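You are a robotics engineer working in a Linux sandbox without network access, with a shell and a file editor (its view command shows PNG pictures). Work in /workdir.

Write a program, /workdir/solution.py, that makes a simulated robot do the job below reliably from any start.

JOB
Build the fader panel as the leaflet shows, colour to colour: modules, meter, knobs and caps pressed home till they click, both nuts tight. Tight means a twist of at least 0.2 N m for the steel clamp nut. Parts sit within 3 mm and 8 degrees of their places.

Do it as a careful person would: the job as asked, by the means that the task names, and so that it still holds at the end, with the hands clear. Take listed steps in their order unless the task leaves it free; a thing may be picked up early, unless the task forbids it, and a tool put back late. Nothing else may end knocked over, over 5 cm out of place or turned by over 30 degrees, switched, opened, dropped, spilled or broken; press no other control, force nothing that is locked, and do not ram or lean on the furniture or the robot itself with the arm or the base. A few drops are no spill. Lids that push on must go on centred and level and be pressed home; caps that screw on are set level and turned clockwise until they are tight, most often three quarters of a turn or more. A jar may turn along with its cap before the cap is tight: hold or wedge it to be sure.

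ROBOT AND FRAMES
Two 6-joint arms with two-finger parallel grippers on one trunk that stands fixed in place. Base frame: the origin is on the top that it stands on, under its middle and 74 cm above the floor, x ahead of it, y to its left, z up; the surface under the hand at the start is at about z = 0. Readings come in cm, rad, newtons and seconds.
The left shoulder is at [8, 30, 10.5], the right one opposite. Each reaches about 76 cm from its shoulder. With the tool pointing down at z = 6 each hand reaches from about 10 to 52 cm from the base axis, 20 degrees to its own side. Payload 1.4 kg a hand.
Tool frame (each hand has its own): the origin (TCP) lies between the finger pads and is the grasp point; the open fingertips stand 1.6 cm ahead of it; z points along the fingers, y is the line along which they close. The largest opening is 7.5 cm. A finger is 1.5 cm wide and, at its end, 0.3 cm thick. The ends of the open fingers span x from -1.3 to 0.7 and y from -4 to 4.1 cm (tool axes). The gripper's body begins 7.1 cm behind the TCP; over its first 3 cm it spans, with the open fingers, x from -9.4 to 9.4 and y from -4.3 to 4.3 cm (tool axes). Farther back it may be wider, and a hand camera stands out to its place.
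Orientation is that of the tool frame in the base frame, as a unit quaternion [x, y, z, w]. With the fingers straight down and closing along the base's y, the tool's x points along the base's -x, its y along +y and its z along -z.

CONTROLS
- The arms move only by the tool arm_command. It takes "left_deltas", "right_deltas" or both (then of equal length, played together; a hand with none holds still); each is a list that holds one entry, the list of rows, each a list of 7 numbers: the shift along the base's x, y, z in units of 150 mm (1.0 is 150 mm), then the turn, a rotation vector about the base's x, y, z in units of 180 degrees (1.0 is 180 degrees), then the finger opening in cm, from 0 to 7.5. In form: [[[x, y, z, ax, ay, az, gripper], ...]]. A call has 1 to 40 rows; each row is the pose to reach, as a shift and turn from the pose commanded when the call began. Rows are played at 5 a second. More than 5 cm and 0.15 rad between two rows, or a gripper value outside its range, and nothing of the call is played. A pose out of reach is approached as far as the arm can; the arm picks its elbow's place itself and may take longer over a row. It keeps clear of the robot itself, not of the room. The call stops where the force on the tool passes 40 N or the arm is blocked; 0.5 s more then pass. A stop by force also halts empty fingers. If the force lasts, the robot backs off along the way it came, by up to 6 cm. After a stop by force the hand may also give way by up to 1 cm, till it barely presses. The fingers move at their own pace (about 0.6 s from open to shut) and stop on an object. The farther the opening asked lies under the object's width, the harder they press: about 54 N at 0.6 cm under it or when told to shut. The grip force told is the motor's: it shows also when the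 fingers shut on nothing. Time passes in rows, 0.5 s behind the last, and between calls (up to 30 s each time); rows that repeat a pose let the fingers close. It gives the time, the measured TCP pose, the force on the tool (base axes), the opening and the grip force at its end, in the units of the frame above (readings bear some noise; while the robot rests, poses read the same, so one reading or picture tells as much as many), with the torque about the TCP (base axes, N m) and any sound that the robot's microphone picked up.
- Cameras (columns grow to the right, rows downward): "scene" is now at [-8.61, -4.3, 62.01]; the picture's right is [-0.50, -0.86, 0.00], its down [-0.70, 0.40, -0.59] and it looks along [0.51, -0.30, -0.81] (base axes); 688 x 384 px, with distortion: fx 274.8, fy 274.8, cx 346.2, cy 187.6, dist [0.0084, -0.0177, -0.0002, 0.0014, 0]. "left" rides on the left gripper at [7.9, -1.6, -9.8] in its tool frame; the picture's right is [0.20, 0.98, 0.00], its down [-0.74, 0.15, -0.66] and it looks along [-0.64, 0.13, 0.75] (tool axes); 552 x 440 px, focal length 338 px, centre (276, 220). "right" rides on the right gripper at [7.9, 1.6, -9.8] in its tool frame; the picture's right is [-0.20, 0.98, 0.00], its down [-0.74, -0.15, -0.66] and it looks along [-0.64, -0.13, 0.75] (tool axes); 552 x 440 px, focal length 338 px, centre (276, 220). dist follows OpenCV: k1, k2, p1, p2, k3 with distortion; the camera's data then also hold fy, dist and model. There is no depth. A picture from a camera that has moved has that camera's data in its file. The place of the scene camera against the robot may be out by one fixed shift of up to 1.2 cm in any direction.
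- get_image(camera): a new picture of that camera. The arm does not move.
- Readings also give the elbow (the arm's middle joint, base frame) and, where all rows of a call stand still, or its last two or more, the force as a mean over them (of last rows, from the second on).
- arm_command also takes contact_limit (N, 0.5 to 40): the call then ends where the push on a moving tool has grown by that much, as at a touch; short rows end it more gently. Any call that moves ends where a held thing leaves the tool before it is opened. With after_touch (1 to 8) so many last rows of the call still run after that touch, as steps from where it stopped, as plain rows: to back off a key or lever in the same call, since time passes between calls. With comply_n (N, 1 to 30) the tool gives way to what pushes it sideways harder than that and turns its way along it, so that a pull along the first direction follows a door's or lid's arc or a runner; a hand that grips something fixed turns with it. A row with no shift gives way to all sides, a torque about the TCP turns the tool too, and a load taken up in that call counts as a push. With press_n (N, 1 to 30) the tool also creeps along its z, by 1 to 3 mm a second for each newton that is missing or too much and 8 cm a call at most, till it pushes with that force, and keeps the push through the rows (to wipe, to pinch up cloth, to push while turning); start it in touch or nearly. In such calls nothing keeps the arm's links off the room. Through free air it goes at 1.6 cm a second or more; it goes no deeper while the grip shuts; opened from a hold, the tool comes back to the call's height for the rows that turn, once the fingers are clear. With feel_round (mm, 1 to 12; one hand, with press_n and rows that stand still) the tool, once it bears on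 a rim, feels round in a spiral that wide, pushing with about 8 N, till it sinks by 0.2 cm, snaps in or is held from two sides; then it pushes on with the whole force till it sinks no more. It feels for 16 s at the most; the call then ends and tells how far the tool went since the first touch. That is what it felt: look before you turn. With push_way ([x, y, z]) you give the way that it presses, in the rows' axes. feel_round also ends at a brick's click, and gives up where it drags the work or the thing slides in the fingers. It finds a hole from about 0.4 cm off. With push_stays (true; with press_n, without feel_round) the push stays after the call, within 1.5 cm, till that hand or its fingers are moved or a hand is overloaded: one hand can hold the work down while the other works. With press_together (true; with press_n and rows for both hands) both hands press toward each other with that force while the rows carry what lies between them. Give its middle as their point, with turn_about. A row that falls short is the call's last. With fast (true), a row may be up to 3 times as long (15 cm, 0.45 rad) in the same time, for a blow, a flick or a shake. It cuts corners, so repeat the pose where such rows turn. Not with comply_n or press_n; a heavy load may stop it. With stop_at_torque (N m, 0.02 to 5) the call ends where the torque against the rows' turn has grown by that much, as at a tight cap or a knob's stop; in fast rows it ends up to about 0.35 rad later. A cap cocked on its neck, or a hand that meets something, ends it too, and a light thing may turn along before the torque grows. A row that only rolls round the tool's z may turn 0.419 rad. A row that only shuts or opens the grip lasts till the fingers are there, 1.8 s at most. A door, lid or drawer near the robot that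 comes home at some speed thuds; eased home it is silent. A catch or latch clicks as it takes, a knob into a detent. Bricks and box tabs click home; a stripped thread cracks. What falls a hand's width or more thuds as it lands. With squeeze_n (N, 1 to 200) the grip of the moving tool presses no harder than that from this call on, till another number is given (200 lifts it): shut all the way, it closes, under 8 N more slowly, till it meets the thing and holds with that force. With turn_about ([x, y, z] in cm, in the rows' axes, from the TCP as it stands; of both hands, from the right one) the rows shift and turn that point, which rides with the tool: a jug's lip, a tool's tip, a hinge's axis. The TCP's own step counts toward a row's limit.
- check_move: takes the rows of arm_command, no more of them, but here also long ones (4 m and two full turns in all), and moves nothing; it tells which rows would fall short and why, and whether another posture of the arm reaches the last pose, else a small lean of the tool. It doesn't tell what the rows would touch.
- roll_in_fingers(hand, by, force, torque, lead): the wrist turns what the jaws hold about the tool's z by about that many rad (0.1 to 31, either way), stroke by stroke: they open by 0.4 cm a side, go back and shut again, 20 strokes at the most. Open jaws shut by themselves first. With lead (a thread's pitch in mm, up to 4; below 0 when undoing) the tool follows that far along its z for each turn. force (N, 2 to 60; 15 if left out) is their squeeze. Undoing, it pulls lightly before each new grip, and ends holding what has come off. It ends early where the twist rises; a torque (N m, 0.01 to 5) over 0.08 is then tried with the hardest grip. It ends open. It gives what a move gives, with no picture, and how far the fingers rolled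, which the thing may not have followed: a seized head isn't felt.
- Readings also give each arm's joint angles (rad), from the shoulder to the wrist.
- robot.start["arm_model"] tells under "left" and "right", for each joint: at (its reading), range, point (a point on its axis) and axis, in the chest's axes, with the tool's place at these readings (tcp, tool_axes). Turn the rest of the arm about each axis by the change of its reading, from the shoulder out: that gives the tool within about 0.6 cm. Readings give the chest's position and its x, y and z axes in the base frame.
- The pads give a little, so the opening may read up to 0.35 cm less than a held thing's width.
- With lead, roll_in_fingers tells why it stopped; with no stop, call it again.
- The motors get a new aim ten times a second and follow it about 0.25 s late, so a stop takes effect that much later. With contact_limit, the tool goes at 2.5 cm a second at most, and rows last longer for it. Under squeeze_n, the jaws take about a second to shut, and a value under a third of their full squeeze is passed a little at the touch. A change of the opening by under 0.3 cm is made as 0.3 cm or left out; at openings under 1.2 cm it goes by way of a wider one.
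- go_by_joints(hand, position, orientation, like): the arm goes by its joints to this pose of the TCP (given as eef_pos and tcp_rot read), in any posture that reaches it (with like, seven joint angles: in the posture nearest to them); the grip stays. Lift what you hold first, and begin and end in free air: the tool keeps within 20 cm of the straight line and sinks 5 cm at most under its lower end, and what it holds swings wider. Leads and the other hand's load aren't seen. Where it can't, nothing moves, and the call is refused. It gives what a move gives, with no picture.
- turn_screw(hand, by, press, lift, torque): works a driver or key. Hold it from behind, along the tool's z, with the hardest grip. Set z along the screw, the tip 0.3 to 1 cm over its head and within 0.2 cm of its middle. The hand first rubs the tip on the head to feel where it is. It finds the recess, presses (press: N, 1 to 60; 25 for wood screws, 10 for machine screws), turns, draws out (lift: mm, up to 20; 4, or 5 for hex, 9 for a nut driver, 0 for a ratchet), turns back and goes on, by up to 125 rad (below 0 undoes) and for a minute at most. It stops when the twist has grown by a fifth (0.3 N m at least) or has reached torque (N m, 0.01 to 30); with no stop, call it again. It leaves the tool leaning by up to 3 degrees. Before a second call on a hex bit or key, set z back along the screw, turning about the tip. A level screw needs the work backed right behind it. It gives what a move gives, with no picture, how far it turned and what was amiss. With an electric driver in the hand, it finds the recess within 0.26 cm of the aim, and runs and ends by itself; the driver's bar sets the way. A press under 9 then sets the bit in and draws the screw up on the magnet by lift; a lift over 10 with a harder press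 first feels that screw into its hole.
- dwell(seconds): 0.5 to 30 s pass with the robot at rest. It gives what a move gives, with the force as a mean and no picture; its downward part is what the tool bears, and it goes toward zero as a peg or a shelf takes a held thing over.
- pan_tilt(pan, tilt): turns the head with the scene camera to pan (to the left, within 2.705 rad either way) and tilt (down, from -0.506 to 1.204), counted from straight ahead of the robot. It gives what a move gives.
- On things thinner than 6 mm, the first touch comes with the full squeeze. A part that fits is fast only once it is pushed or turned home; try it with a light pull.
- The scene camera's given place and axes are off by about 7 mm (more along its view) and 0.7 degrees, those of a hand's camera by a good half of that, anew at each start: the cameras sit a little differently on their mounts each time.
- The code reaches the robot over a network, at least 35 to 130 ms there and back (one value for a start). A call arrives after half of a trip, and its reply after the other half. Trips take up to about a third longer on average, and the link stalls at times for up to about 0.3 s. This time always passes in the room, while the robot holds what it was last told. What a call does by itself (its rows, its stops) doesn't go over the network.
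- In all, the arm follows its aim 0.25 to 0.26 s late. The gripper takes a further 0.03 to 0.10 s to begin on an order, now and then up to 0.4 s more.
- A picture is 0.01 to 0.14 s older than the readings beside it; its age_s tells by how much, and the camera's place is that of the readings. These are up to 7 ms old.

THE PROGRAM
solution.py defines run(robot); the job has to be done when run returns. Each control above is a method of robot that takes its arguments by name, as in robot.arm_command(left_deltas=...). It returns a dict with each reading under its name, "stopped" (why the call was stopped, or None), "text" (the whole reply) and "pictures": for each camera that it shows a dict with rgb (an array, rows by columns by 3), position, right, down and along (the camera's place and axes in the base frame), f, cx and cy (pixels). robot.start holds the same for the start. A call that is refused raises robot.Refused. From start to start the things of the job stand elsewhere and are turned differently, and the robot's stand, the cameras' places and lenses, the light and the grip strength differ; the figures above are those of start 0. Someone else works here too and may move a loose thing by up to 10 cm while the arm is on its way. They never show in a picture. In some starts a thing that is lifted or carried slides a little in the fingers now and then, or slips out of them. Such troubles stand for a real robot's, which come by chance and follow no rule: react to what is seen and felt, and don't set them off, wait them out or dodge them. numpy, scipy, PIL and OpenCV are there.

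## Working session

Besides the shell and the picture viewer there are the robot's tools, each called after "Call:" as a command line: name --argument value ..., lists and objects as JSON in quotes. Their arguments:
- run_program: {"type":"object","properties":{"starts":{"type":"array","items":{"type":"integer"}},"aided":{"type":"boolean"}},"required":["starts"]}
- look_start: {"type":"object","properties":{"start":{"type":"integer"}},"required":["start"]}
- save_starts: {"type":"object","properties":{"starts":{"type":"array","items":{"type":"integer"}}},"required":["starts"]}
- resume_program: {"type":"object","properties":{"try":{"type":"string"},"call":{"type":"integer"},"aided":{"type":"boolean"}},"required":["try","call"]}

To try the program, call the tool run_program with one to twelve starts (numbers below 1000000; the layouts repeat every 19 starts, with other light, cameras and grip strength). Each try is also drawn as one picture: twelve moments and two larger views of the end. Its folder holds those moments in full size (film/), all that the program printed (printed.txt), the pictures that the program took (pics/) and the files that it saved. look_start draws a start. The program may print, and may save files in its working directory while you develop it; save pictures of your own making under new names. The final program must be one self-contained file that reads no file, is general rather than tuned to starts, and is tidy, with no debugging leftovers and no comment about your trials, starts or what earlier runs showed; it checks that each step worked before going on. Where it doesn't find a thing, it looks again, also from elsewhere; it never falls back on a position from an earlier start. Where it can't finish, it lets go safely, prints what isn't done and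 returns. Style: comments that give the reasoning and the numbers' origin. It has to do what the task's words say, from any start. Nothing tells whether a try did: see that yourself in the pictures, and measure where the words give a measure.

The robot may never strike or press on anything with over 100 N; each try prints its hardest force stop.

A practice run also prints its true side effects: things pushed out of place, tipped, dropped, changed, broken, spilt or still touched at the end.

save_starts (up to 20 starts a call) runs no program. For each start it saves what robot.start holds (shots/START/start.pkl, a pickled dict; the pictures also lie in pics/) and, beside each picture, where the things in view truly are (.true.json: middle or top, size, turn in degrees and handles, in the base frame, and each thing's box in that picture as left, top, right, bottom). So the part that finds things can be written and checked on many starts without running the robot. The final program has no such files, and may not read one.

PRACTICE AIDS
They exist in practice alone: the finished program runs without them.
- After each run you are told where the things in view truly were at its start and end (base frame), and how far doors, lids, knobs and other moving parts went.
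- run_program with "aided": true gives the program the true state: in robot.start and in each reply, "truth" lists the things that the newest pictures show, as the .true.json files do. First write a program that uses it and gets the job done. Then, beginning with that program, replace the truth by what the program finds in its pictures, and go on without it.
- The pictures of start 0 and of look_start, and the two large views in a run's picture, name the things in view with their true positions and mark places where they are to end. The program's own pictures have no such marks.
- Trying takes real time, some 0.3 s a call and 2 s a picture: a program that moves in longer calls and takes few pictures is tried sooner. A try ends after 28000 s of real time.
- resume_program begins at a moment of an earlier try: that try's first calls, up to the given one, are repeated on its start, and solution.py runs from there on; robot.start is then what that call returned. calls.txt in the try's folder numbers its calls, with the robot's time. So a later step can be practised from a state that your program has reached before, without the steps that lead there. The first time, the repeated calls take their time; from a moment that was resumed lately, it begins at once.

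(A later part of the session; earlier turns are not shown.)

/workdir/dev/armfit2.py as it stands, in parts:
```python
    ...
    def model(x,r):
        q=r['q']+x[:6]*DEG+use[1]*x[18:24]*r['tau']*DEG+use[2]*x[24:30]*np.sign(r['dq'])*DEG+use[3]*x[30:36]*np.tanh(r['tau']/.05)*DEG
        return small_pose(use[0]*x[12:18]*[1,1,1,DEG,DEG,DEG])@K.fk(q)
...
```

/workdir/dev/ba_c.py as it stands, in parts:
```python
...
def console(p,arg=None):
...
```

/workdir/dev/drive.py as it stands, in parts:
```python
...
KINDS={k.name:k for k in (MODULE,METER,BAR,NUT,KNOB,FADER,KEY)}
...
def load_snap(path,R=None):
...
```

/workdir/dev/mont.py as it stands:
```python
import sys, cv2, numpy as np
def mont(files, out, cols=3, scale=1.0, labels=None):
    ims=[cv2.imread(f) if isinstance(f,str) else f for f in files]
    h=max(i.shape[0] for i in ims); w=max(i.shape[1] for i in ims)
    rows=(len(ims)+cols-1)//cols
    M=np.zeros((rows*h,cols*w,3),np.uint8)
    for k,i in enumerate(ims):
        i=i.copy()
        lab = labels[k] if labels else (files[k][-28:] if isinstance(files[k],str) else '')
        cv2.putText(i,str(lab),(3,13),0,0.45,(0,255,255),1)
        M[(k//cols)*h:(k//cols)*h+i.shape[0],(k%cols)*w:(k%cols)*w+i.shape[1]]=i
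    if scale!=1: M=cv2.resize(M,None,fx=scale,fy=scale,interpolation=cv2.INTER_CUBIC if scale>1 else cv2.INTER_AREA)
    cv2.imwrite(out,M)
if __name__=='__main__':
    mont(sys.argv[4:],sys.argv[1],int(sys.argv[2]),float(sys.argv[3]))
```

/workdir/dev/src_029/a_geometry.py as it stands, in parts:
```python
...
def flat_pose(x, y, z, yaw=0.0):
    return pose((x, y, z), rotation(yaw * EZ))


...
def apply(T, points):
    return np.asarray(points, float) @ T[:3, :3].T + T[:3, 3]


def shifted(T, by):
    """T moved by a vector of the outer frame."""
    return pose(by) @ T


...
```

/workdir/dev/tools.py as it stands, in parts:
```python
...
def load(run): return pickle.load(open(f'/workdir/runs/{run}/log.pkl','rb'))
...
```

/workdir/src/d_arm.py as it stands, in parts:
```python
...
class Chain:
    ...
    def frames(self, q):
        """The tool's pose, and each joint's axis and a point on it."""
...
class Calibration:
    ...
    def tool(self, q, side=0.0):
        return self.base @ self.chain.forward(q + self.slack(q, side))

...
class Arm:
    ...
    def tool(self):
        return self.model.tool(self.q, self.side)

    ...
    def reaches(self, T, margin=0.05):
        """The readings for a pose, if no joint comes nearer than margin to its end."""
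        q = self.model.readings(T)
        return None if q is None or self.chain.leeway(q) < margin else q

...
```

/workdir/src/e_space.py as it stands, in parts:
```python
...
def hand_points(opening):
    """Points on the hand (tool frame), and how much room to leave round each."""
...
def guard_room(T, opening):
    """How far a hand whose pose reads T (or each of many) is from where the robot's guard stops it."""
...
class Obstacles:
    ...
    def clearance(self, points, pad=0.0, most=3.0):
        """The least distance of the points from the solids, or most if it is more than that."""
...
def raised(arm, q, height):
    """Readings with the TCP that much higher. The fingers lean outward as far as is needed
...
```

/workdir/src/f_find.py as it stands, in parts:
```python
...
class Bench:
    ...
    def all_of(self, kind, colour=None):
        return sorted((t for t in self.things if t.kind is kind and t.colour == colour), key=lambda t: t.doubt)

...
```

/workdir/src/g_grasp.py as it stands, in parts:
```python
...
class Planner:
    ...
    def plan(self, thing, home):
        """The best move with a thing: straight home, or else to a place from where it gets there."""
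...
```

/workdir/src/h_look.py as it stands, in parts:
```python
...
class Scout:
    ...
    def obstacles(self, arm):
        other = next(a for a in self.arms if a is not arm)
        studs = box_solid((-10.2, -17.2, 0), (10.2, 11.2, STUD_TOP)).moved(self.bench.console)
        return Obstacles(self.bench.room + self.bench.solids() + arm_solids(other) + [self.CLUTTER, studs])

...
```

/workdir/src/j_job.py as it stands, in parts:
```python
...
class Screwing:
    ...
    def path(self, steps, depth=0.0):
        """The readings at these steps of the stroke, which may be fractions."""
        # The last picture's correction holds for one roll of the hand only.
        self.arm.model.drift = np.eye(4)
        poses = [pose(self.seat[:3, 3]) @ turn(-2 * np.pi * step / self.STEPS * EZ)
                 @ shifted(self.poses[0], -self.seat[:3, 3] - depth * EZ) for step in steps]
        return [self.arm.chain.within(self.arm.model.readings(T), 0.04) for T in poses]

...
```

```bash
cd /workdir && ls runs/034_start26/*.pkl | tail -8; cat > dev/t_stuck.py <<'E'
import sys; sys.path[:0]=['/workdir/dev','/workdir/src']
from drive import *
import base
run,n=sys.argv[1:3]
job=load_snap(f'/workdir/runs/{run}/snap_{n}.pkl')
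arm=job.arms[1]; obs=job.obstacles(arm)
print('q',arm.q,'here',arm.here,'tool',arm.tool[:3,3],arm.tool[:3,2],arm.opening,arm.grip)
def parts(q,opening):
    points,pad=hand_points(round(opening,1)); read,_,joints=arm.chain.frames(q)
    joints=apply(arm.model.base,joints[2:4]); forearm=joints[0]+np.linspace(0,1,4)[:,None]*(joints[1]-joints[0])
    P=apply(arm.model.tool(q),points)
    per=[(round(float((s.clearance(P)-pad).min()),2),i) for i,s in enumerate(obs.solids)]
    return sorted(per)[:3], round(obs.clearance(forearm,4.5,8.0),2), round(float(guard_room(read,opening)+0.6),2)
for h in (0,3,6,9,12,15):
    q=raised(arm,arm.here,h) if h else arm.here
    print(h,q,arm.model.tool(q)[:3,3],arm.model.tool(q)[:3,2],parts(q,max(arm.opening,arm.grip)), parts(q,arm.opening)[2])
print(len(job.bench.room),len(obs.solids))
E
python3 dev/t_stuck.py 034_start26 812; ls runs/034_start24/snap* | sort -V | tail -2; python3 dev/t_stuck.py 034_start24 1296; tail -32 runs/034_start24/dev.txt | cut -c1-200 | head -12
```

```text
runs/034_start26/snap_327.pkl
runs/034_start26/snap_363.pkl
runs/034_start26/snap_477.pkl
runs/034_start26/snap_508.pkl
runs/034_start26/snap_737.pkl
runs/034_start26/snap_766.pkl
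runs/034_start26/snap_804.pkl
runs/034_start26/snap_812.pkl
q [-0.95 -0.44  2.47  1.23  1.47  0.56] here [-0.95 -0.44  2.47  1.23  1.47  0.56] tool [ 15.28 -34.32   5.89] [ 0.    0.21 -0.98] 2.76 7.5
0 [-0.95 -0.44  2.47  1.23  1.47  0.56] [ 15.29 -34.33   5.89] [ 0.    0.21 -0.98] ([(-0.89, 83), (0.55, 12), (2.37, 84)], 8.0, -0.61) 1.24
3 [-0.94 -0.46  2.36  1.36  1.47  0.56] [ 15.29 -34.33   8.89] [ 0.    0.21 -0.98] ([(1.08, 12), (2.11, 83), (2.37, 84)], 8.0, -0.59) 1.35
6 [-0.94 -0.46  2.24  1.48  1.47  0.57] [ 15.29 -34.33  11.89] [ 0.    0.21 -0.98] ([(1.51, 12), (3.33, 84), (4.48, 55)], 8.0, 0.07) 1.91
9 [-0.95 -0.44  2.47  1.23  1.47  0.56] [ 15.29 -34.33   5.89] [ 0.    0.21 -0.98] ([(-0.89, 83), (0.55, 12), (2.37, 84)], 8.0, -0.61) 1.24
12 [-0.95 -0.44  2.47  1.23  1.47  0.56] [ 15.29 -34.33   5.89] [ 0.    0.21 -0.98] ([(-0.89, 83), (0.55, 12), (2.37, 84)], 8.0, -0.61) 1.24
15 [-0.95 -0.44  2.47  1.23  1.47  0.56] [ 15.29 -34.33   5.89] [ 0.    0.21 -0.98] ([(-0.89, 83), (0.55, 12), (2.37, 84)], 8.0, -0.61) 1.24
13 85
runs/034_start24/snap_1294.pkl
runs/034_start24/snap_1296.pkl
q [-0.87 -0.12  1.87  1.38  1.58  0.  ] here [-0.87 -0.11  1.87  1.38  1.58  0.  ] tool [ 16.96 -44.55  13.79] [-0.01 -0.02 -1.  ] 2.85 3.5
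0 [-0.87 -0.11  1.87  1.38  1.58  0.  ] [ 16.96 -44.55  13.79] [-0.01 -0.02 -1.  ] ([(5.54, 5), (7.07, 83), (7.47, 12)], 8.0, 11.84) 11.84
3 [-0.87 -0.12  1.75  1.48  1.58  0.  ] [ 16.96 -44.55  16.79] [-0.   -0.03 -1.  ] ([(8.28, 5), (10.05, 83), (10.31, 12)], 8.0, 13.37) 13.36
6 [-0.86 -0.22  1.7   1.48  1.59  0.01] [ 16.96 -44.55  19.79] [ 0.09 -0.15 -0.98] ([(11.15, 5), (11.7, 12), (12.95, 83)], 8.0, 14.66) 14.65
9 [-0.85 -0.3   1.64  1.48  1.6   0.01] [ 16.96 -44.55  22.79] [ 0.17 -0.26 -0.95] ([(13.02, 12), (14.09, 5), (15.89, 83)], 8.0, 15.62) 15.62
12 [-0.84 -0.36  1.56  1.48  1.61  0.02] [ 16.96 -44.55  25.79] [ 0.24 -0.36 -0.9 ] ([(13.59, 12), (17.06, 5), (18.86, 83)], 8.0, 16.72) 16.72
15 [-0.82 -0.39  1.48  1.48  1.63  0.03] [ 16.96 -44.54  28.79] [ 0.31 -0.44 -0.84] ([(14.55, 12), (20.06, 5), (21.86, 83)], 8.0, 17.97) 17.97
13 85
1294 1700s  confirm blue keycap 0.91 65 [-0.02 -0.    0.06] [-0.07 -0.43 -0.09]
1294 1700s ===== green keycap cpu 100
1294 1700s  plan green keycap [6.51 9.25 0.66] 0 0.15 True ('right', True, 1.1, 0, 3.5)
1296 1707s TROUBLE no free way for the right arm
1296 1707s  plan green keycap [6.51 9.25 0.66] 0 0.15 True ('right', True, 1.1, 0, 3.5)
1296 1707s TROUBLE no free way for the right arm
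1296 1707s  plan green keycap [6.51 9.25 0.66] 0 0.15 True ('right', True, 1.1, 0, 3.5)
1296 1707s TROUBLE no free way for the right arm
1296 1707s  plan green keycap [6.51 9.25 0.66] 0 0.15 True ('right', True, 1.1, 0, 3.5)
1296 1707s TROUBLE no free way for the right arm
1296 1707s  plan green keycap [6.51 9.25 0.66] 0 0.15 True ('right', True, 1.1, 0, 3.5)
1296 1707s TROUBLE no free way for the right arm
```

```bash
cd /workdir && cat src/d_arm.py | sed -n 150,400p
```

```text
        joints = -adjoint(back @ self.base) @ self.chain.jacobian(q + self.slack(q, side), np.zeros(3))
        J = np.c_[joints, -adjoint(back), joints * self.chain.weight_torque(q), -joints * side, -np.eye(6)]
        # The readings come in steps of 0.1 degrees.
        scatter = joints @ joints.T * (0.06 * DEG) ** 2 + spread(np.eye(4), 0.02, 0.03 * DEG)
        return back @ place, J, scatter

    def prior(self, state, place):
        T, J, scatter = self.expect(state, place)
        return T, J @ self.covariance @ J.T + scatter

    def learn(self, state, place, fit):
        """Adds a sighting of a thing whose place is known, and solves for all of them anew."""
        self.sightings.append((state, place, fit.T, np.linalg.inv(fit.information + 1e-3 * np.eye(6))))
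        del self.sightings[12:-40]
        for _ in range(3 if len(self.sightings) < 8 else 1):
            H, g = np.diag(self.SPREAD ** -2), (self.USUAL - self.value) / self.SPREAD ** 2
            for state, place, seen, blur in self.sightings:
                T, J, scatter = self.expect(state, place)
                miss, W = six_of(seen @ inverse(T)), np.linalg.inv(scatter + blur)
                if seen is not fit.T:
                    W = W / max(1.0, miss @ W @ miss / 20)
                H, g = H + J.T @ W @ J, g + J.T @ W @ miss
            self.covariance = np.linalg.inv(H)
            self.value = self.value + self.covariance @ g


class Arm:
    """Drives one arm by its joints.

    A joint follows its command (aim) only when that leads it by more than its friction
    allows, so every move is commanded that much farther. The lead that each joint needs,
    backwards and forwards, is learnt from where the moves end.
    """

    DRAG = np.array([0.007, 0.016, 0.012, 0.009, 0.012, 0.009])  # rad, from step responses
    STIFFNESS = np.array([80, 85, 75, 7, 7, 7.0])  # N m per rad, from pressing on the console
    SLIP = 0.0025  # rad: scatter of the place where a joint sticks again
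    STEP = np.array([4.6, 0.14])  # a row may go 5 cm and 0.15 rad
    SUBSETS = np.array(list(itertools.product((0, 1), repeat=6)), bool)[1:]

    def __init__(self, robot, hand):
        self.robot, self.hand = robot, hand
        self.chain = Chain(robot.start, hand)
        self.model = Calibration(self.chain, hand)
        self.q, self.side = self.joints_in(robot.start), np.zeros(6)
        self.aim, self.aim_known = self.q.copy(), False
        self.leads = np.array([-self.DRAG, self.DRAG])
        self.grip, self.parked, self.load = OPEN, False, None
        self.clicks = 0
        self.read(robot.start)

    def joints_in(self, reply):
        return np.array(reply[self.hand + "_joint angles"])[Chain.MOVING]

    @property
    def lash(self):
        return np.maximum(self.model.value[Calibration.LASH], 2e-4)

    @property
    def state(self):
        return self.q.copy(), self.side.copy()

    @property
    def here(self):
        """The joint readings that stand for the present pose, backlash taken out."""
        return self.q - self.lash * self.side

    @property
    def tool(self):
        return self.model.tool(self.q, self.side)

    def moved_to(self, q):
        self.side = np.clip(self.side + (q - self.q) / self.lash, -1, 1)
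        self.q = q

    def read(self, reply):
        self.reply = reply
        self.moved_to(self.joints_in(reply))
        self.opening = reply[self.hand + "_opening"]
        self.force = np.array(reply.get(self.hand + "_mean force", reply[self.hand + "_wrist_force"]))  # DEV
        self.clicks += any(word in str(reply.get("heard")) for word in ("snap", "click"))
        return reply

    def relax(self):
        """Takes all push off the joints. It commands them outright, while rows only tell changes."""
        aim = self.chain.within(self.q + self.leads.mean(axis=0), 0.01)
        T = self.chain.forward(aim)
        try:
            self.read(self.robot.go_by_joints(hand=self.hand, position=T[:3, 3].tolist(),
                                              orientation=Rotation.from_matrix(T[:3, :3]).as_quat().tolist(),
                                              like=np.insert(aim, 2, 0.0).tolist()))
            self.aim, self.aim_known = aim, not self.reply["stopped"]
        except self.robot.Refused:
            # So near its own body, the arm has to leave by rows from the command that it has.
            pass

    def rows(self, aims):
        origin = self.chain.forward(self.aim)
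        return {self.hand + "_deltas": [[np.r_[gap(origin, self.chain.forward(aim)) / np.repeat([15, np.pi], 3),
                                               self.grip].tolist() for aim in aims]]}

    def may_go(self, path, opening):
        """Whether the robot's guard against meeting itself lets the arm go along these readings."""
        grip, self.grip = self.grip, opening
        rows = self.rows(list(np.linspace(self.aim, path[0], 7)[1:-1]) + list(path))
        self.grip = grip
        try:
            answer = self.robot.check_move(**rows)["text"]
        except self.robot.Refused:
            return True
        short = re.search(r"fall short: row ([\d, ]+)", answer)
        if not short:
            return True
        # The five rows before the path are no planned way, so it doesn't matter if they are barred.
        numbers = [int(n) for n in short[1].replace(",", " ").split()]
        return numbers[-1] <= 5 or numbers[0] <= 5 and "another posture" in answer

    def spaced(self, last, path, rows=1.0):
        """The path with points put in between, so that no step is longer than that many rows may be."""
        steps = []
        for q in path:
            n, size = 0, 1.0
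            while size >= 1:
                n = max(n + 1, int(n * size))
                between = [last + (q - last) * k / n for k in range(n + 1)]
                poses = [self.chain.forward(point) for point in between]
                size = max((np.linalg.norm(gap(A, B).reshape(2, 3), axis=1) / (rows * self.STEP)).max()
                           for A, B in zip(poses, poses[1:]))
            steps, last = steps + between[1:], q
        return steps

    def rest(self):
        """Waits until the arm has stopped swinging, which may take more than a second."""
        for _ in range(5):
            before = self.q
            self.read(self.robot.dwell(seconds=0.5))
            say('    rest', np.rint((self.q - before) * 1000)) if np.abs(self.q - before).max() > 0.015 else 0  # DEV
            if np.abs(self.q - before).max() < 0.008:
                return

    def command(self, aims, free=True, **options):
        """Plays joint commands as rows. free tells that the tool touches nothing at the end."""
        steps, before = self.spaced(self.aim, aims, 3 if options.get("fast") else 1), self.q
        for first in range(0, len(steps), 40):
            part = steps[first:first + 40]
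            reply = self.robot.arm_command(**self.rows(part), **options)
            if not reply["stopped"]:
                for aim in part[:-1]:
                    self.moved_to(np.clip(self.q, aim - self.leads[1], aim - self.leads[0]))
            self.aim = part[-1].copy()
            self.read(reply)
            # A stop or a row that falls short sets the command back to where the arm is.
            if reply["stopped"] or "out of reach" in reply["text"] or free and np.abs(self.aim - self.q).max() > 0.09:
                self.aim, self.aim_known = self.q.copy(), False
                return reply
        if free and np.abs(self.q - before).max() > 0.1:
            self.rest()
        if free and self.aim_known:
            lead = self.aim - self.q
            for way, sign in enumerate((-1, 1)):
                # A joint that slid shows its lead; one that should have shows that it needs more.
                shown = ((np.abs(self.q - before) > 0.003) & (sign * self.side > 0.5) & (sign * lead > 0)
                         | (sign * (lead - self.leads[way]) > 0))
                change = np.clip(lead - self.leads[way], -0.008, 0.008)
                self.leads[way] = np.clip(self.leads[way] + 0.5 * shown * change, -3 * self.DRAG, 3 * self.DRAG)
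        return reply

    def leading(self, path):
        """The commands with which the joints pass along a path of readings."""
        aims, last, aim = [], self.here, self.q + self.leads.mean(axis=0)
        for q in path:
            moves = np.abs(q - last) > 0.001
            aim = np.where(moves, q + np.where(q > last, self.leads[1] + self.lash, self.leads[0] - self.lash), aim)
            last = np.where(moves, q, last)
            aims.append(aim)
        return aims

    def follow(self, path, **options):
        if not self.aim_known:
            self.relax()
        return self.command(self.leading(path), **options)

    def cruise(self, legs):
        """Follows paths one after the other. The soft arm swings about once a second,
        and rows that are averaged over that time hardly set it off."""
        rows, last = [], self.here
        for leg in filter(len, legs):
            steps = [last] * 4 + self.spaced(last, leg, 0.95) + [leg[-1]] * 4
            rows, last = rows + [np.mean(steps[k:k + 5], axis=0) for k in range(len(steps) - 4)], leg[-1]
        self.follow(rows)

    def reaches(self, T, margin=0.05):
        """The readings for a pose, if no joint comes nearer than margin to its end."""
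        q = self.model.readings(T)
        return None if q is None or self.chain.leeway(q) < margin else q

    def line(self, goal, step=1.5, origin=None):
        """The readings along the straight line to a pose; None if it leaves the arm's reach."""
        origin = self.tool if origin is None else origin
        way = gap(origin, goal)
        n = int(max(np.linalg.norm(way[:3]) / step, np.linalg.norm(way[3:]) / 0.1)) + 1
        path = [self.reaches(nudged(origin, way * k / n), 0.015) for k in range(1, n + 1)]
        return None if any(q is None for q in path) else path

    def settle(self, goal, shift=0.1, twist=1.0 * DEG, point=np.zeros(3), tries=6):
        """Small corrections until a point of the tool is near its goal; both bounds may be per axis."""
        q = self.model.readings(goal)
        bounds = np.r_[np.broadcast_to(shift, 3), np.broadcast_to(twist, 3)]
        J = self.chain.jacobian(q, apply(self.chain.forward(q), point)) / bounds[:, None]
        for _ in range(tries):
            miss = J @ (q - self.here)
            if miss @ miss < 1:
                return
            # Each joint that is moved adds its scatter, so only those move that are worth it.
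            best, step = miss @ miss, None
            for joints in self.SUBSETS:
                A = J[:, joints]
                change = np.linalg.solve(A.T @ A + np.eye(joints.sum()) / 0.05 ** 2, A.T @ miss)
                cost = ((miss - A @ change) ** 2).sum() + (A ** 2).sum() * self.SLIP ** 2
                if cost < best and np.abs(change).min() > 0.0011:
                    best, step = cost, np.eye(6)[:, joints] @ change
            if step is None:
                return
            self.follow([self.here + step])

    def lowered(self, q, point, depth):
        """Readings with a point of the tool that much lower, by the shoulder alone.

        That joint is level with the work, and while the others stick they add no scatter.
        """
        return q + np.eye(6)[1] * depth / -self.chain.jacobian(q, apply(self.chain.forward(q), point))[2, 1]

    def pushing(self, q, point, force, twist=0.0):
        """The command with which a point of the tool, which is at the readings q, pushes down (N)
        and twists clockwise (N m)."""
        J = self.chain.jacobian(q, apply(self.chain.forward(q), point))
        torque = -force * J[2] / 100 - twist * J[5]
        drag = np.clip(torque / self.STIFFNESS, -self.DRAG, self.DRAG)
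        return self.chain.within(q + self.leads.mean(axis=0) + drag + torque / self.STIFFNESS, 0.01)

    def set_grip(self, opening, **options):
        self.grip = float(np.clip(opening, 0, OPEN))
        return self.command([self.aim], free=False, **options)

    def picture(self):
        picture = Picture(self.robot.get_image(camera=self.hand)["pictures"][self.hand], self.hand)
        picture.state = self.state
        picture.camera = self.tool @ self.model.mount
        back = inverse(self.model.mount)
        picture.blockers = [solid.moved(back) for solid in gripper_solids(self.opening)]
        return picture
```

```bash
cd /workdir && cat > dev/t_stuck2.py <<'E'
import sys; sys.path[:0]=['/workdir/dev','/workdir/src']
from drive import *
import base
run,n,colour,kind=sys.argv[1:5]
job=load_snap(f'/workdir/runs/{run}/snap_{n}.pkl')
Arm.may_go=lambda *a: True
kind=KINDS[kind]; colour=None if colour=='None' else colour
part=[p for st in STEPS for p in st if p[0] is kind and p[1]==colour][0]
home=job.bench.console@flat_pose(part[2],part[3],kind.seat)
thing=[t for t in job.bench.all_of(kind,colour) if not t.seated][0]
move=job.planner.plan(thing,home)
arm=move.arm; obs=job.obstacles(arm)
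q0 = move.arm.reaches(shifted(move.pick, -4 * move.down), 0.03)
print(arm.hand,move.cost,move.direct,move.pick[:3,3],'q',q0,'from',arm.here)
def parts(q,opening):
    points,pad=hand_points(round(opening,1)); read,_,joints=arm.chain.frames(q)
    joints=apply(arm.model.base,joints[2:4]); forearm=joints[0]+np.linspace(0,1,4)[:,None]*(joints[1]-joints[0])
    P=apply(arm.model.tool(q),points)
    per=[(round(float((s.clearance(P)-pad).min()),2),i) for i,s in enumerate(obs.solids)]
    return sorted(per)[:3], round(obs.clearance(forearm,4.5,8.0),2), round(float(guard_room(read,opening)+0.6),2)
for h in (0,3,6,9,12,15):
    q=raised(arm,q0,h) if h else q0
    print(h,q,arm.model.tool(q)[:3,3],arm.model.tool(q)[:3,2],parts(q,move.opening))
print([ (a.hand,a.parked,a.q) for a in job.arms])
E
python3 dev/t_stuck2.py 034_start24 1294 green keycap; grep -n "" runs/034_start23/dev.txt | sed -n '/ 838 \|:838 /,$p' | grep -v "look\|   !" | cut -c1-180 | head -70
```

```text
right 1.1114810857645363 True [6.62 8.92 1.86] q [ 1.55  0.6   1.28  1.24  1.53 -0.33] from [-0.87 -0.11  1.87  1.38  1.58  0.  ]
0 [ 1.55  0.6   1.28  1.24  1.53 -0.33] [6.63 8.92 5.86] [-0. -0. -1.] ([(-1.64, 79), (-0.82, 83), (0.79, 80)], -0.42, 4.59)
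3 [ 1.55  0.6   1.17  1.36  1.53 -0.33] [6.63 8.92 8.87] [-0. -0. -1.] ([(-1.74, 79), (0.76, 80), (2.18, 83)], -0.05, 4.64)
6 [ 1.55  0.6   1.04  1.48  1.53 -0.33] [ 6.63  8.92 11.87] [-0.    0.01 -1.  ] ([(-1.69, 79), (0.84, 80), (2.39, 8)], -0.1, 5.4)
9 [ 1.55  0.53  1.03  1.48  1.53 -0.33] [ 6.63  8.91 14.87] [-0.    0.09 -1.  ] ([(-1.33, 79), (1.36, 80), (2.14, 8)], -0.89, 6.43)
12 [ 1.55  0.47  0.99  1.48  1.53 -0.33] [ 6.63  8.91 17.87] [ 0.    0.18 -0.98] ([(-0.45, 79), (1.63, 80), (1.77, 8)], -1.34, 6.01)
15 [ 1.55  0.41  0.96  1.48  1.53 -0.33] [ 6.63  8.91 20.87] [ 0.    0.27 -0.96] ([(0.08, 79), (1.05, 8), (1.15, 80)], -0.59, 5.54)
[('left', False, array([1.02, 0.63, 1.09, 1.45, 1.57, 0.9 ])), ('right', True, array([-0.87, -0.12,  1.87,  1.38,  1.58,  0.  ]))]
431:838 1215s TROUBLE the fingers didn't get the red knob as planned
432:838 1215s  inspect [ 13.12 -23.41   0.83]
434:839 1219s  inspect [50.8  15.47  0.93]
436:846 1233s  inspect [50.77 15.37  1.03]
438:849 1239s  sweep 0 [ 13.12 -23.41   0.83]
442:921 1272s  plan red knob [ 13.13 -23.43   0.76] 0 0.05 True None
445:946 1287s  plan red knob [ 13.22 -23.41   0.76] 0 0.05 True ('right', False, 6.5, 36, 3.2)
446:946 1287s TROUBLE no free way for the right arm
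447:968 1287s  plan red knob [ 13.22 -23.41   0.76] 0 0.05 True ('right', False, 6.5, 36, 3.2)
448:968 1287s TROUBLE no free way for the right arm
449:990 1287s  plan red knob [ 13.22 -23.41   0.76] 0 0.05 True ('right', False, 6.5, 36, 3.2)
450:990 1287s TROUBLE no free way for the right arm
451:1012 1287s  plan red knob [ 13.22 -23.41   0.76] 0 0.05 True ('right', False, 6.5, 36, 3.2)
452:1012 1287s TROUBLE no free way for the right arm
453:1012 1287s ===== yellow knob cpu 90
454:1012 1287s  plan yellow knob [47.41 20.47  1.96] 0 0.1 True ('left', True, 0.3, 6, 3.2)
456:1019 1315s  plan yellow knob [47.28 20.1   1.87] 0 0.1 True ('left', True, 0.2, 6, 3.2)
457:1025 1322s  at pick [-0.04 -0.07  0.23] [ 1.2 -0.4 -0.3]
458:1026 1323s  gripped 1.48 1.6
461:1033 1332s   aim 2.9 0.33 [-0.17  0.03] [0.05 1.85 0.07]
463:1038 1336s   aim 1.9 0.61 [ 0.06 -0.1 ] [-0.61  0.79 -2.28]
465:1043 1339s   aim 2.5 0.56 [-0.08  0.13] [-0.63  0.67  0.8 ]
467:1048 1342s   aim 1.8 0.67 [-0.11  0.01] [-1.78  0.66 -1.09]
469:1052 1345s   aim 0.8 0.62 [0.05 0.02] [-0.61  0.28  0.55]
471:1054 1346s  ## dip knob [ 0.03  0.08 -0.25] -0.25 [-1.24  0.83  0.63] [-1.2  0.9  1.2] 0.0
473:1055 1348s   press 13 [ 0.4 -1.5 12.4]
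475:1057 1349s  ## home knob left [ 0.02  0.09 -0.14] -0.14 [-0.64  1.03  0.53] cam [0.01 0.   0.16] 0.0
477:1062 1353s  confirm yellow knob 0.88 50 [-0.01  0.01  0.06] [0.87 0.2  0.11]
478:1062 1353s ===== blue knob cpu 92
479:1065 1353s  plan blue knob [ 12.08 -33.53   0.76] 0 0.07 True ('right', False, 7.0, 36, 3.2)
481:1074 1367s  plan blue knob [ 12.09 -33.53   0.75] 0 0.08 True ('right', False, 6.9, 36, 3.2)
482:1079 1373s  at pick [-0.49  0.3   0.88] [ 8.9 -4.8  5.5]
483:1083 1377s TROUBLE the fingers didn't get the blue knob as planned
484:1083 1377s  inspect [ 12.09 -33.53   0.75]
486:1084 1379s   fell short [-0.47  0.61 -0.09 -0.   -0.04 -1.96]
489:1094 1388s  plan blue knob [ 11.97 -33.61   0.76] 0 0.07 True ('right', False, 9.2, 36, 3.2)
491:1096 1396s TROUBLE the right arm was stopped: stopped in row 27 (right hand): the arm was blocked (arm near the robot's body); the commanded pose is now the measured one
492:1099 1396s  plan blue knob [ 11.97 -33.61   0.76] 0 0.07 True ('right', False, 8.2, 36, 3.2)
494:1106 1403s  plan blue knob [ 12.06 -33.6    0.78] 0 0.04 True ('right', False, 7.9, 36, 3.2)
495:1111 1409s  at pick [-0.53  0.37  0.75] [-1.6 -1.3  5. ]
496:1115 1413s TROUBLE the fingers didn't get the blue knob as planned
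497:1115 1413s  inspect [ 12.06 -33.6    0.78]
498:1115 1413s  sweep 0 [ 12.06 -33.6    0.78]
499:1115 1413s  sweep 1 [ 12.06 -33.6    0.78]
500:1115 1413s  sweep 2 [ 12.06 -33.6    0.78]
501:1115 1413s TROUBLE the blue knob is nowhere to be seen
502:1115 1413s  inspect [ 12.06 -33.6    0.78]
503:1115 1413s  sweep 0 [ 12.06 -33.6    0.78]
504:1115 1413s  sweep 1 [ 12.06 -33.6    0.78]
505:1115 1413s  sweep 2 [ 12.06 -33.6    0.78]
506:1115 1413s TROUBLE the blue knob is nowhere to be seen
507:1115 1413s ===== green knob cpu 130
508:1115 1413s  plan green knob [49.74 26.09  1.79] 0 0.14 True ('left', True, 2.7, 18, 3.2)
509:1115 1413s TROUBLE no free way for the right arm
510:1115 1413s  plan green knob [49.74 26.09  1.79] 0 0.14 True ('left', True, 2.7, 18, 3.2)
511:1115 1413s TROUBLE no free way for the right arm
512:1115 1413s  plan green knob [49.74 26.09  1.79] 0 0.14 True ('left', True, 2.7, 18, 3.2)
513:1115 1413s TROUBLE no free way for the right arm
514:1115 1413s  plan green knob [49.74 26.09  1.79] 0 0.14 True ('left', True, 2.7, 18, 3.2)
515:1115 1413s TROUBLE no free way for the right arm
516:1115 1413s  plan green knob [49.74 26.09  1.79] 0 0.14 True ('left', True, 2.7, 18, 3.2)
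517:1115 1413s TROUBLE no free way for the right arm
518:1115 1413s ===== red knob cpu 132
519:1128 1413s  plan red knob [ 13.19 -23.54   0.89] 0 0.08 True ('right', True, 3.4, 12, 3.2)
520:1128 1413s TROUBLE no free way for the right arm
521:1141 1413s  plan red knob [ 13.19 -23.54   0.89] 0 0.08 True ('right', True, 3.4, 12, 3.2)
522:1141 1413s TROUBLE no free way for the right arm
523:1154 1413s  plan red knob [ 13.19 -23.54   0.89] 0 0.08 True ('right', True, 3.4, 12, 3.2)
524:1154 1413s TROUBLE no free way for the right arm
525:1167 1413s  plan red knob [ 13.19 -23.54   0.89] 0 0.08 True ('right', True, 3.4, 12, 3.2)
```

```bash
cd /workdir && python3 dev/t_stuck2.py 034_start24 1296 green keycap; grep -v "look\|   !" runs/034_start23/dev.txt | sed -n '/nowhere/,$p' | head -0; awk '$1>=770 && $1<=946' runs/034_start23/dev.txt | cut -c1-200; sed -n 1,150p src/d_arm.py | head -120
```

```text
right 1.1114810857645363 True [6.62 8.92 1.86] q [ 1.55  0.6   1.28  1.24  1.53 -0.33] from [-0.87 -0.11  1.87  1.38  1.58  0.  ]
0 [ 1.55  0.6   1.28  1.24  1.53 -0.33] [6.63 8.92 5.86] [-0. -0. -1.] ([(-0.82, 83), (1.68, 7), (2.37, 8)], -0.03, 4.59)
3 [ 1.55  0.6   1.17  1.36  1.53 -0.33] [6.63 8.92 8.87] [-0. -0. -1.] ([(2.18, 83), (2.37, 8), (3.05, 6)], -0.05, 4.64)
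6 [ 1.55  0.6   1.04  1.48  1.53 -0.33] [ 6.63  8.92 11.87] [-0.    0.01 -1.  ] ([(2.39, 8), (4.2, 7), (4.38, 6)], -0.1, 5.4)
9 [ 1.55  0.53  1.03  1.48  1.53 -0.33] [ 6.63  8.91 14.87] [-0.    0.09 -1.  ] ([(2.14, 8), (4.55, 7), (6.76, 80)], -0.89, 6.43)
12 [ 1.55  0.47  0.99  1.48  1.53 -0.33] [ 6.63  8.91 17.87] [ 0.    0.18 -0.98] ([(1.77, 8), (5.17, 7), (7.08, 80)], -1.34, 6.01)
15 [ 1.55  0.41  0.96  1.48  1.53 -0.33] [ 6.63  8.91 20.87] [ 0.    0.27 -0.96] ([(1.05, 8), (7.97, 80), (8.08, 7)], -0.59, 5.54)
[('left', True, array([-0.87, -0.12,  1.87,  1.38,  1.59,  0.  ])), ('right', True, array([-0.87, -0.12,  1.87,  1.38,  1.58,  0.  ]))]
770 1153s    look left 0.63 217 1.5 [-0.07 -0.03 -0.02] [ 0.02  0.09 -0.09]
770 1153s   nut 0.66 0.07 0.08 [-0.27 -0.21  0.75]
773 1156s   turn 0.5 [0.2, 0.12, 0.4] [-0.8 -2.5  0.7] 2.32
774 1157s   turn 1.0 [0.06, -0.01, 0.41] [-4.5  0.8  0.3] 2.32
775 1158s   turn 1.5 [-0.07, -0.25, 0.46] [-5.6  1.9 -0.7] 2.32
776 1159s   turn 2.0 [-0.3, -0.31, 0.48] [-6.2  3.9 -0.9] 2.32
788 1180s    look right 0.82 360 1.4 [ 0.    0.06 -0.  ] [ 0.06 -0.02  0.05]
788 1180s   nut 0.8 0.03 0.0 [ 0.01 -0.1   1.16]
790 1182s   turn 0.5 [0.31, -0.25, 0.56] [-3.  -4.7 -2.8] 2.36
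794 1187s ===== red knob cpu 70
819 1187s  plan red knob [ 13.14 -23.43   0.76] 0 0.15 True ('right', False, 6.3, 24, 3.2)
820 1199s    ! arm_command None ["right hand out of reach, approached as far as the arm can: row 38 (row 38: the arm would meet the robot's body; short by 0.4 cm and 0.017 rad)"]
821 1199s    look right free 0.86 45
822 1199s  plan red knob [ 13.14 -23.43   0.76] 0 0.15 True ('right', True, 2.0, 6, 3.2)
824 1204s    ! arm_command None ["right hand out of reach, approached as far as the arm can: row 18 (row 18: the arm would meet the robot's body; short by 0.4 cm and 0.0 rad)"]
825 1204s    look right 0.75 61 0.6 [ 0.02 -0.   -0.  ] [-0.01 -0.05  0.01]
826 1204s  plan red knob [ 13.12 -23.41   0.83] 0 0.08 True ('right', True, 1.9, 6, 3.2)
828 1207s    ! arm_command None ["right hand out of reach, approached as far as the arm can: row 1 (row 1: the arm would meet the robot's body; short by 1.0 cm and 0.017 rad)"]
830 1208s    ! arm_command None ["right hand out of reach, approached as far as the arm can: row 1 (row 1: the arm would meet the robot's body; short by 3.6 cm and 0.017 rad)"]
832 1210s    ! arm_command None ["right hand out of reach, approached as far as the arm can: row 1 (row 1: the arm would meet the robot's body; short by 3.5 cm and 0.035 rad)"]
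834 1211s    ! arm_command None ["right hand out of reach, approached as far as the arm can: row 1 (row 1: the arm would meet the robot's body; short by 2.2 cm and 0.017 rad)"]
834 1211s  at pick [ 0.07 -0.04  2.07] [-0.6 -0.5  0.5]
838 1215s TROUBLE the fingers didn't get the red knob as planned
838 1215s  inspect [ 13.12 -23.41   0.83]
839 1219s    ! arm_command stopped in row 15 (right hand): the arm was blocked (arm near the robot's body); the commanded pose is now the measured one []
839 1219s  inspect [50.8  15.47  0.93]
846 1233s    look left free 0.0 0
846 1233s  inspect [50.77 15.37  1.03]
849 1239s    look left free 0.0 0
849 1239s  sweep 0 [ 13.12 -23.41   0.83]
855 1253s    look right 0.85 861 1.7 [ 0.01 -0.03 -0.01] [-0.11 -0.06  0.04]
858 1260s    look right free 0.96 47
862 1272s    look right 0.84 1021 2.7 [-0.06  0.09 -0.02] [0.09 0.04 0.16]
921 1272s  plan red knob [ 13.13 -23.43   0.76] 0 0.05 True None
923 1287s    ! arm_command None ["right hand out of reach, approached as far as the arm can: row 1 (row 1: the arm would meet the robot's body; short by 0.4 cm and 0.035 rad)"]
924 1287s    look right 0.83 196 2.2 [-0.01 -0.02  0.  ] [ 0.06  0.04 -0.16]
946 1287s  plan red knob [ 13.22 -23.41   0.76] 0 0.05 True ('right', False, 6.5, 36, 3.2)
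946 1287s TROUBLE no free way for the right arm
from c_models import *
from base import say  # DEV

# ---------------------------------------------------------------------------
# An arm: where it truly is, and how to get it to a pose in spite of friction.
# ---------------------------------------------------------------------------

OPEN = 7.5
TIP = 1.48  # the fingertips' place along the tool's z, from touching the console


class Chain:
    """The arm's joints, from robot.start["arm_model"]."""

    MOVING = [0, 1, 3, 4, 5, 6]  # the third of the seven readings is a dummy

    def __init__(self, start, hand):
        model = start["arm_model"][hand]
        chest = pose(start["chest position"], np.array(start["chest axes"]).T)
        self.at, self.range = (np.array(model[k])[self.MOVING] for k in ("at", "range"))
        self.points = apply(chest, np.array(model["point"])[self.MOVING])
        self.axes = unit(np.array(model["axis"])[self.MOVING] @ chest[:3, :3].T)
        axes = Rotation.from_matrix(np.array(model["tool_axes"]).T).as_matrix()
        self.tool = chest @ pose(model["tcp"], axes)
        # With these readings the upper arm stands upright and the rest points along +x.
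        self.square = np.array([0, 0, np.pi / 2, 0, np.pi / 2, 0])
        tool, axes, points = self.frames(self.square)
        self.sign = np.sign([axes[0, 2], axes[1, 1], axes[2, 1], axes[3, 1], axes[4, 2], axes[5, 0]])
        self.foot = points[0]
        wrist = np.array([points[4, 0], points[0, 1], points[5, 2]])
        self.wrist_in_tool = apply(inverse(tool), wrist)
        self.tool_axes = tool[:3, :3]
        # The arm's plane as complex numbers: outward + 1j * upward.
        plane = [complex(p[0] - self.foot[0], p[2]) for p in (*points[1:4], wrist)]
        self.shoulder, self.links = plane[0], np.diff(plane)

    def frames(self, q):
        """The tool's pose, and each joint's axis and a point on it."""
        R, t = np.eye(3), np.zeros(3)
        axes, points = np.empty((6, 3)), np.empty((6, 3))
        for j, angle in enumerate(np.asarray(q) - self.at):
            axes[j], points[j] = R @ self.axes[j], R @ self.points[j] + t
            R = R @ rotation(self.axes[j] * angle)
            t = points[j] - R @ self.points[j]
        return pose(t, R) @ self.tool, axes, points

    def forward(self, q):
        return self.frames(q)[0]

    def jacobian(self, q, point=None):
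        """Shift of a point (the TCP if none is given) and turn, per rad of each joint."""
        T, axes, points = self.frames(q)
        return np.r_[np.cross(axes, (T[:3, 3] if point is None else point) - points).T, axes.T]

    def solve(self, T):
        """Joint angles (elbow up) for a tool pose or an array of them; NaN where the arm is too short."""
        x, y, z = np.moveaxis(T[..., :3, :3] @ self.wrist_in_tool + T[..., :3, 3] - self.foot * (1, 1, 0), -1, 0)
        heading = np.arctan2(y, x)
        R = np.moveaxis(T[..., :3, :3] @ self.tool_axes.T, (-2, -1), (0, 1))
        out = np.cos(heading) * R[0] + np.sin(heading) * R[1]
        across = np.cos(heading) * R[1] - np.sin(heading) * R[0]
        pitch = np.arctan2(-R[2, 0], out[0])
        swing = np.arcsin(np.clip(across[0], -1, 1))
        roll = np.arctan2(-across[2], across[1])
        upper, fore, hand = self.links
        span = np.hypot(x, y) + 1j * z - self.shoulder - hand * np.exp(-1j * pitch)
        bend = (abs(span) ** 2 - abs(upper) ** 2 - abs(fore) ** 2) / (2 * abs(upper) * abs(fore))
        elbow = np.arccos(np.clip(bend, -1, 1)) + np.angle(fore / upper)
        lift = np.angle((upper + fore * np.exp(-1j * elbow)) / span)
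        angles = np.stack([heading, lift, elbow, wrap(pitch - lift - elbow), swing, roll], axis=-1)
        return np.where(np.abs(bend)[..., None] < 1, self.square + self.sign * angles, np.nan)

    def leeway(self, q):
        """How near (rad) the joints come to their ends; below 0 where they can't get there."""
        return np.nan_to_num(np.minimum(q - self.range[:, 0], self.range[:, 1] - q).min(axis=-1), nan=-1)

    def within(self, q, margin):
        return np.clip(q, self.range[:, 0] + margin, self.range[:, 1] - margin)

    def weight_torque(self, q):
        """Rough torque (N m) of the arm's own weight on each joint; it only scales the sag."""
        T, axes, p = self.frames(q)
        centres = np.array([(p[1] + p[2]) / 2, (p[2] + p[3]) / 2, p[3], p[4], apply(T, -11 * EZ)])
        weights = np.triu(np.tile([13.7, 9.8, 4.4, 3.9, 8.8], (6, 1)), -1)
        levers = weights @ centres - weights.sum(1)[:, None] * p
        return (axes[:, 1] * levers[:, 0] - axes[:, 0] * levers[:, 1]) / 100


class Calibration:
    """What lies between the joint readings and the true poses of tool and camera.

    A state is (readings, the side of its backlash that each joint is on).
    """

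    ZERO, FOOT, SAG, LASH, MOUNT = (slice(k, k + 6) for k in range(0, 30, 6))
    # Usual values and their spread. The task gives 2 to 6 degrees for the tool and about
    # 4 mm for the camera; sag (rad per N m) and backlash are from pictures of the console.
    USUAL = np.r_[np.zeros(12), np.array([0, 0, 0, 0.4, 0.7, 0]) * DEG,
                  np.array([0.15, 0.04, 0.02, 0.05, 0.08, 0.09]) * DEG, np.zeros(6)]
    SPREAD = np.r_[np.array([1.5, 1.5, 1.5, 2.5, 2.5, 2.5]) * DEG, 1.3, 1.3, 0.6, np.array([0.25, 0.25, 0.8]) * DEG,
                   np.array([0.001, 0.05, 0.08, 0.3, 0.3, 0.1]) * DEG, np.full(6, 0.05 * DEG),
                   np.full(3, 0.3), np.full(3, 0.3 * DEG)]
    # The right camera in its tool frame; the left one is its mirror image.
    RIGHT_MOUNT = small_pose(np.array([7.87, 1.623, -9.853, -0.5154, -0.6319, 1.6895]))

    def __init__(self, chain, hand):
        self.chain = chain
        self.design = self.RIGHT_MOUNT
        if hand == "left":
            self.design = np.diag([1, -1, 1, 1]) @ self.design @ np.diag([-1, 1, 1, 1])
        self.value, self.covariance = self.USUAL.copy(), np.diag(self.SPREAD ** 2)
        self.sightings = []
        self.drift = np.eye(4)  # what the last picture showed beyond the model; it holds only near there

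    @property
    def mount(self):
        return self.design @ small_pose(self.value[self.MOUNT])

    def slack(self, q, side):
        """True joint angles less their readings."""
```

```bash
cd /workdir && ls shots | tr '\n' ' '; ls shots/4/pics 2>/dev/null; cat > /tmp/near.py <<'E'
import json,glob,numpy as np,re
for L in range(19):
    th={}
    for f in glob.glob(f'/workdir/shots/{L}/**/*.true.json',recursive=True):
        d=json.load(open(f))
        d=d['things'] if isinstance(d,dict) and 'things' in d else d
        for t in d:
            p=t.get('middle') or t.get('top')
            th[(t['name'],round(p[0]),round(p[1]))]=p
    out=[]
    for (n,_,_),p in th.items():
        r=min(np.hypot(p[0]-6.2,p[1]-s*30) for s in (1,-1)); m=np.hypot(p[0],p[1])
        if r<14 or m<13: out.append(f"{n.replace('gain ','').replace('square ','')} {p} r{r:.1f} m{m:.1f}")
    print(L,len(th),out)
E
python3 /tmp/near.py
```

```text
0 1 10 11 12 13 14 15 16 17 18 2 3 4 5 6 7 8 9 000_left.json
000_left.png
000_left.true.json
000_right.json
000_right.png
000_right.true.json
000_scene.json
000_scene.png
000_scene.true.jsonTraceback (most recent call last):
  File "/tmp/near.py", line 9, in <module>
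    th[(t['name'],round(p[0]),round(p[1]))]=p
                        ~^^^
TypeError: 'NoneType' object is not subscriptable
```

```bash
cd /workdir && awk '$1>=1062 && $1<=1115' runs/034_start23/dev.txt | cut -c1-200 | head -30; python3 dev/v.py 034_start23 1071,1103,825,924 276 0.9 2
```

```text
1062 1353s    look left 0.77 725 1.4 [0.05 0.02 0.06] [-0.07 -0.05  0.07]
1062 1353s  confirm yellow knob 0.88 50 [-0.01  0.01  0.06] [0.87 0.2  0.11]
1062 1353s ===== blue knob cpu 92
1065 1353s  plan blue knob [ 12.08 -33.53   0.76] 0 0.07 True ('right', False, 7.0, 36, 3.2)
1071 1367s    look right free 0.79 15
1074 1367s  plan blue knob [ 12.09 -33.53   0.75] 0 0.08 True ('right', False, 6.9, 36, 3.2)
1079 1373s  at pick [-0.49  0.3   0.88] [ 8.9 -4.8  5.5]
1083 1377s TROUBLE the fingers didn't get the blue knob as planned
1083 1377s  inspect [ 12.09 -33.53   0.75]
1084 1379s    ! arm_command None ["right hand out of reach, approached as far as the arm can: row 4 (row 4: the arm would meet the robot's body; short by 0.8 cm and 0.087 rad)"]
1084 1379s   fell short [-0.47  0.61 -0.09 -0.   -0.04 -1.96]
1086 1388s    ! arm_command None ["right hand out of reach, approached as far as the arm can: row 37 (row 37: the arm would meet the robot's body; short by 0.4 cm and 0.035 rad)"]
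1087 1388s    look right free 0.75 23
1094 1388s  plan blue knob [ 11.97 -33.61   0.76] 0 0.07 True ('right', False, 9.2, 36, 3.2)
1096 1396s    ! arm_command stopped in row 27 (right hand): the arm was blocked (arm near the robot's body); the commanded pose is now the measured one []
1096 1396s TROUBLE the right arm was stopped: stopped in row 27 (right hand): the arm was blocked (arm near the robot's body); the commanded pose is now the measured one
1099 1396s  plan blue knob [ 11.97 -33.61   0.76] 0 0.07 True ('right', False, 8.2, 36, 3.2)
1103 1403s    look right free 0.79 8
1106 1403s  plan blue knob [ 12.06 -33.6    0.78] 0 0.04 True ('right', False, 7.9, 36, 3.2)
1111 1409s  at pick [-0.53  0.37  0.75] [-1.6 -1.3  5. ]
1115 1413s TROUBLE the fingers didn't get the blue knob as planned
1115 1413s  inspect [ 12.06 -33.6    0.78]
1115 1413s  sweep 0 [ 12.06 -33.6    0.78]
1115 1413s  sweep 1 [ 12.06 -33.6    0.78]
1115 1413s  sweep 2 [ 12.06 -33.6    0.78]
1115 1413s TROUBLE the blue knob is nowhere to be seen
1115 1413s  inspect [ 12.06 -33.6    0.78]
1115 1413s  sweep 0 [ 12.06 -33.6    0.78]
1115 1413s  sweep 1 [ 12.06 -33.6    0.78]
1115 1413s  sweep 2 [ 12.06 -33.6    0.78]Traceback (most recent call last):
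  File "/workdir/dev/v.py", line 27, in <module>
    l=L.get(n); p=picture(run,n,l); im=p.rgb[...,::-1]; im=np.clip((im/max(120,np.percentile(im,99)))**.7*255,0,255).astype(np.uint8)
                  ~~~~~~~^^^^^^^^^
  File "/workdir/dev/v.py", line 19, in picture
    f=files(run)[n]; d=json.load(open(f[:-4]+'.json')); d['rgb']=cv2.imread(f)[...,::-1]
      ~~~~~~~~~~^^^
KeyError: 1071
```

```bash
cd /workdir && cat dev/v.py; sed -n '1066,1082p' runs/034_start23/calls.txt | cut -c1-150; head -c 900 shots/4/pics/000_scene.true.json
```

```text
"""v.py RUN n1,n2,.. [half scale cols] [o]  -> view/a.png ; crops round the TCP, turned upright; o = overlay"""
import sys,glob,json,pickle; sys.path[:0]=['/workdir/dev','/workdir/src']
from j_job import *
from mont import mont
from tools import draw
KINDS={k.name:k for k in (MODULE,METER,BAR,NUT,KNOB,FADER,KEY)}
def looks(run):
    out={}
    with open(f'/workdir/runs/{run}/looks.pkl','rb') as f:
        while True:
            try: l=pickle.load(f); out[l['n']]=l
            except EOFError: return out
@functools.lru_cache(None)
def files(run):
    ns=[int(l.split()[0]) for l in open(f'/workdir/runs/{run}/calls.txt') if 'get_image' in l]
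    fs=sorted((f for f in glob.glob(f'/workdir/runs/{run}/pics/*.png') if '/000_' not in f),key=lambda f:int(f.split('/')[-1].split('_')[0]))
    return dict(zip(ns[::-1],fs[::-1]))
def picture(run,n,l=None):
    f=files(run)[n]; d=json.load(open(f[:-4]+'.json')); d['rgb']=cv2.imread(f)[...,::-1]
    p=Picture(d,f[:-4].split('_')[-1])
    if l: p.camera=l['camera']; p.blockers=[s.moved(inverse(l['mount'])) for s in gripper_solids(l['opening'])]
    return p
if __name__=='__main__':
    run=sys.argv[1]; ns=[int(v) for v in sys.argv[2].split(',')]; h,s,cols=(int(sys.argv[3]),float(sys.argv[4]),int(sys.argv[5])) if len(sys.argv)>5 else (0,1,3)
    ov=sys.argv[-1]=='o'; L=looks(run); ims=[]
    for n in ns:
        l=L.get(n); p=picture(run,n,l); im=p.rgb[...,::-1]; im=np.clip((im/max(120,np.percentile(im,99)))**.7*255,0,255).astype(np.uint8)
        im=cv2.resize(im,None,fx=s,fy=s,interpolation=cv2.INTER_CUBIC)
        if ov and l:
            if l['load']: draw(p,KINDS[l['load'][0]].shapes[l['load'][1]],inverse(l['mount'])@l['load'][2],im,s=s)
            for k,c,T,seated,d in l['things']:
                if not seated: draw(p,KINDS[k].shapes[c],inverse(p.camera)@T,im,s=s,col=(255,0,255))
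        if h: H=int(h*s); u,v=int(276*s),int(200*s); im=im[v-H:v+H,u-H:u+H]
        ims.append(cv2.rotate(im,cv2.ROTATE_180) if p.name!='scene' else im)
    mont(ims,'/workdir/view/a.png',cols,1,ns)
1066 1360.9 s dwell
1067 1362.0 s dwell
1068 1365.8 s arm_command
1069 1366.9 s dwell
1070 1367.0 s get_image
1071 1367.5 s check_move
1072 1368.0 s check_move
1073 1368.4 s check_move
1074 1369.8 s arm_command
1075 1370.8 s dwell
1076 1371.6 s arm_command
1077 1372.4 s arm_command
1078 1373.2 s arm_command
1079 1373.9 s go_by_joints
1080 1374.7 s arm_command
1081 1376.1 s arm_command
1082 1377.1 s dwell
{"time_s": 0.0, "things": [{"name": "module clamp bar", "centre": [46.5, -8.5, 2.3], "size": [21.6, 2.0, 0.9], "yaw": -90.0, "tilt": 0, "foot_top_z": [1.8, 2.7], "box": [329, 108, 415, 119]}, {"name": "red channel module", "centre": [30.5, -29.4, 3.1], "size": [4.1, 17.2, 4.2], "yaw": 93.0, "tilt": 0, "foot_top_z": [1.0, 5.2], "box": [451, 130, 492, 195]}, {"name": "red gain knob", "centre": [13.9, -23.8, 0.9], "size": [1.6, 1.6, 1.7], "yaw": 28.0, "tilt": 0, "foot_top_z": [0.0, 1.7], "box": [454, 229, 464, 240]}, {"name": "red fader cap", "centre": [13.0, 16.6, 0.7], "size": [1.4, 2.4, 1.3], "yaw": 77.0, "tilt": 0, "foot_top_z": [0.0, 1.3], "box": [256, 240, 268, 255]}, {"name": "red square keycap", "centre": [51.4, 15.1, 1.0], "size": [1.9, 1.9, 1.1], "yaw": -77.0, "tilt": 90, "foot_top_z": [0.0, 1.9], "box": [275, 102, 285, 109]}, {"name": "yellow channel module", "centre": [29.5, -39
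```

```bash
cd /workdir && sed -i "s/t.get('middle') or t.get('top')/t.get('centre') or t.get('top')/; s/        th\[(t/        if p: th[(t/" /tmp/near.py && python3 /tmp/near.py; grep -n get_image runs/034_start23/calls.txt | awk -F'[: ]' '$2>815 && $2<1110 {printf "%s ",$2}'
```

```text
0 16 []
1 16 ['red fader cap [4.3, 7.9, 0.7] r22.2 m9.0', 'blue knob [16.4, -24.7, 0.9] r11.5 m29.6']
2 16 ['red fader cap [11.5, 4.8, 0.7] r25.8 m12.5', 'green keycap [7.0, 6.9, 0.6] r23.1 m9.8']
3 16 ['red fader cap [5.9, 8.0, 0.7] r22.0 m9.9', 'green keycap [7.8, -8.6, 0.6] r21.5 m11.6']
4 16 ['red knob [13.9, -23.8, 0.9] r9.9 m27.6']
5 16 ['red knob [14.9, -23.2, 0.9] r11.0 m27.6', 'blue knob [14.4, -19.4, 0.9] r13.4 m24.2']
6 16 ['red fader cap [11.4, 4.1, 0.7] r26.4 m12.1']
7 16 ['blue knob [16.9, -33.8, 0.8] r11.4 m37.8']
8 16 ['red fader cap [3.0, 11.0, 0.7] r19.3 m11.4']
9 16 []
10 16 ['blue knob [11.7, -17.7, 0.9] r13.5 m21.2']
11 16 ['red knob [20.0, -31.7, 1.9] r13.9 m37.5', 'red fader cap [17.1, 31.0, 0.7] r10.9 m35.4']
12 16 ['red fader cap [5.7, -10.4, 0.7] r19.6 m11.9', 'green keycap [10.5, 3.1, 0.6] r27.2 m10.9']
13 16 ['green keycap [8.8, 9.0, 0.6] r21.2 m12.6']
14 16 []
15 16 []
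16 16 ['red knob [14.3, -24.4, 0.9] r9.8 m28.3']
17 16 ['red fader cap [7.9, 18.0, 0.7] r12.1 m19.7']
18 16 []
821 825 845 848 854 857 861 923 1018 1028 1032 1037 1042 1047 1051 1053 1056 1061 1070 1086 1102 
```

```bash
cd /workdir && python3 dev/v.py 034_start23 825,923,1070,1102 0 0.9 2
```

```text
(no output)
```

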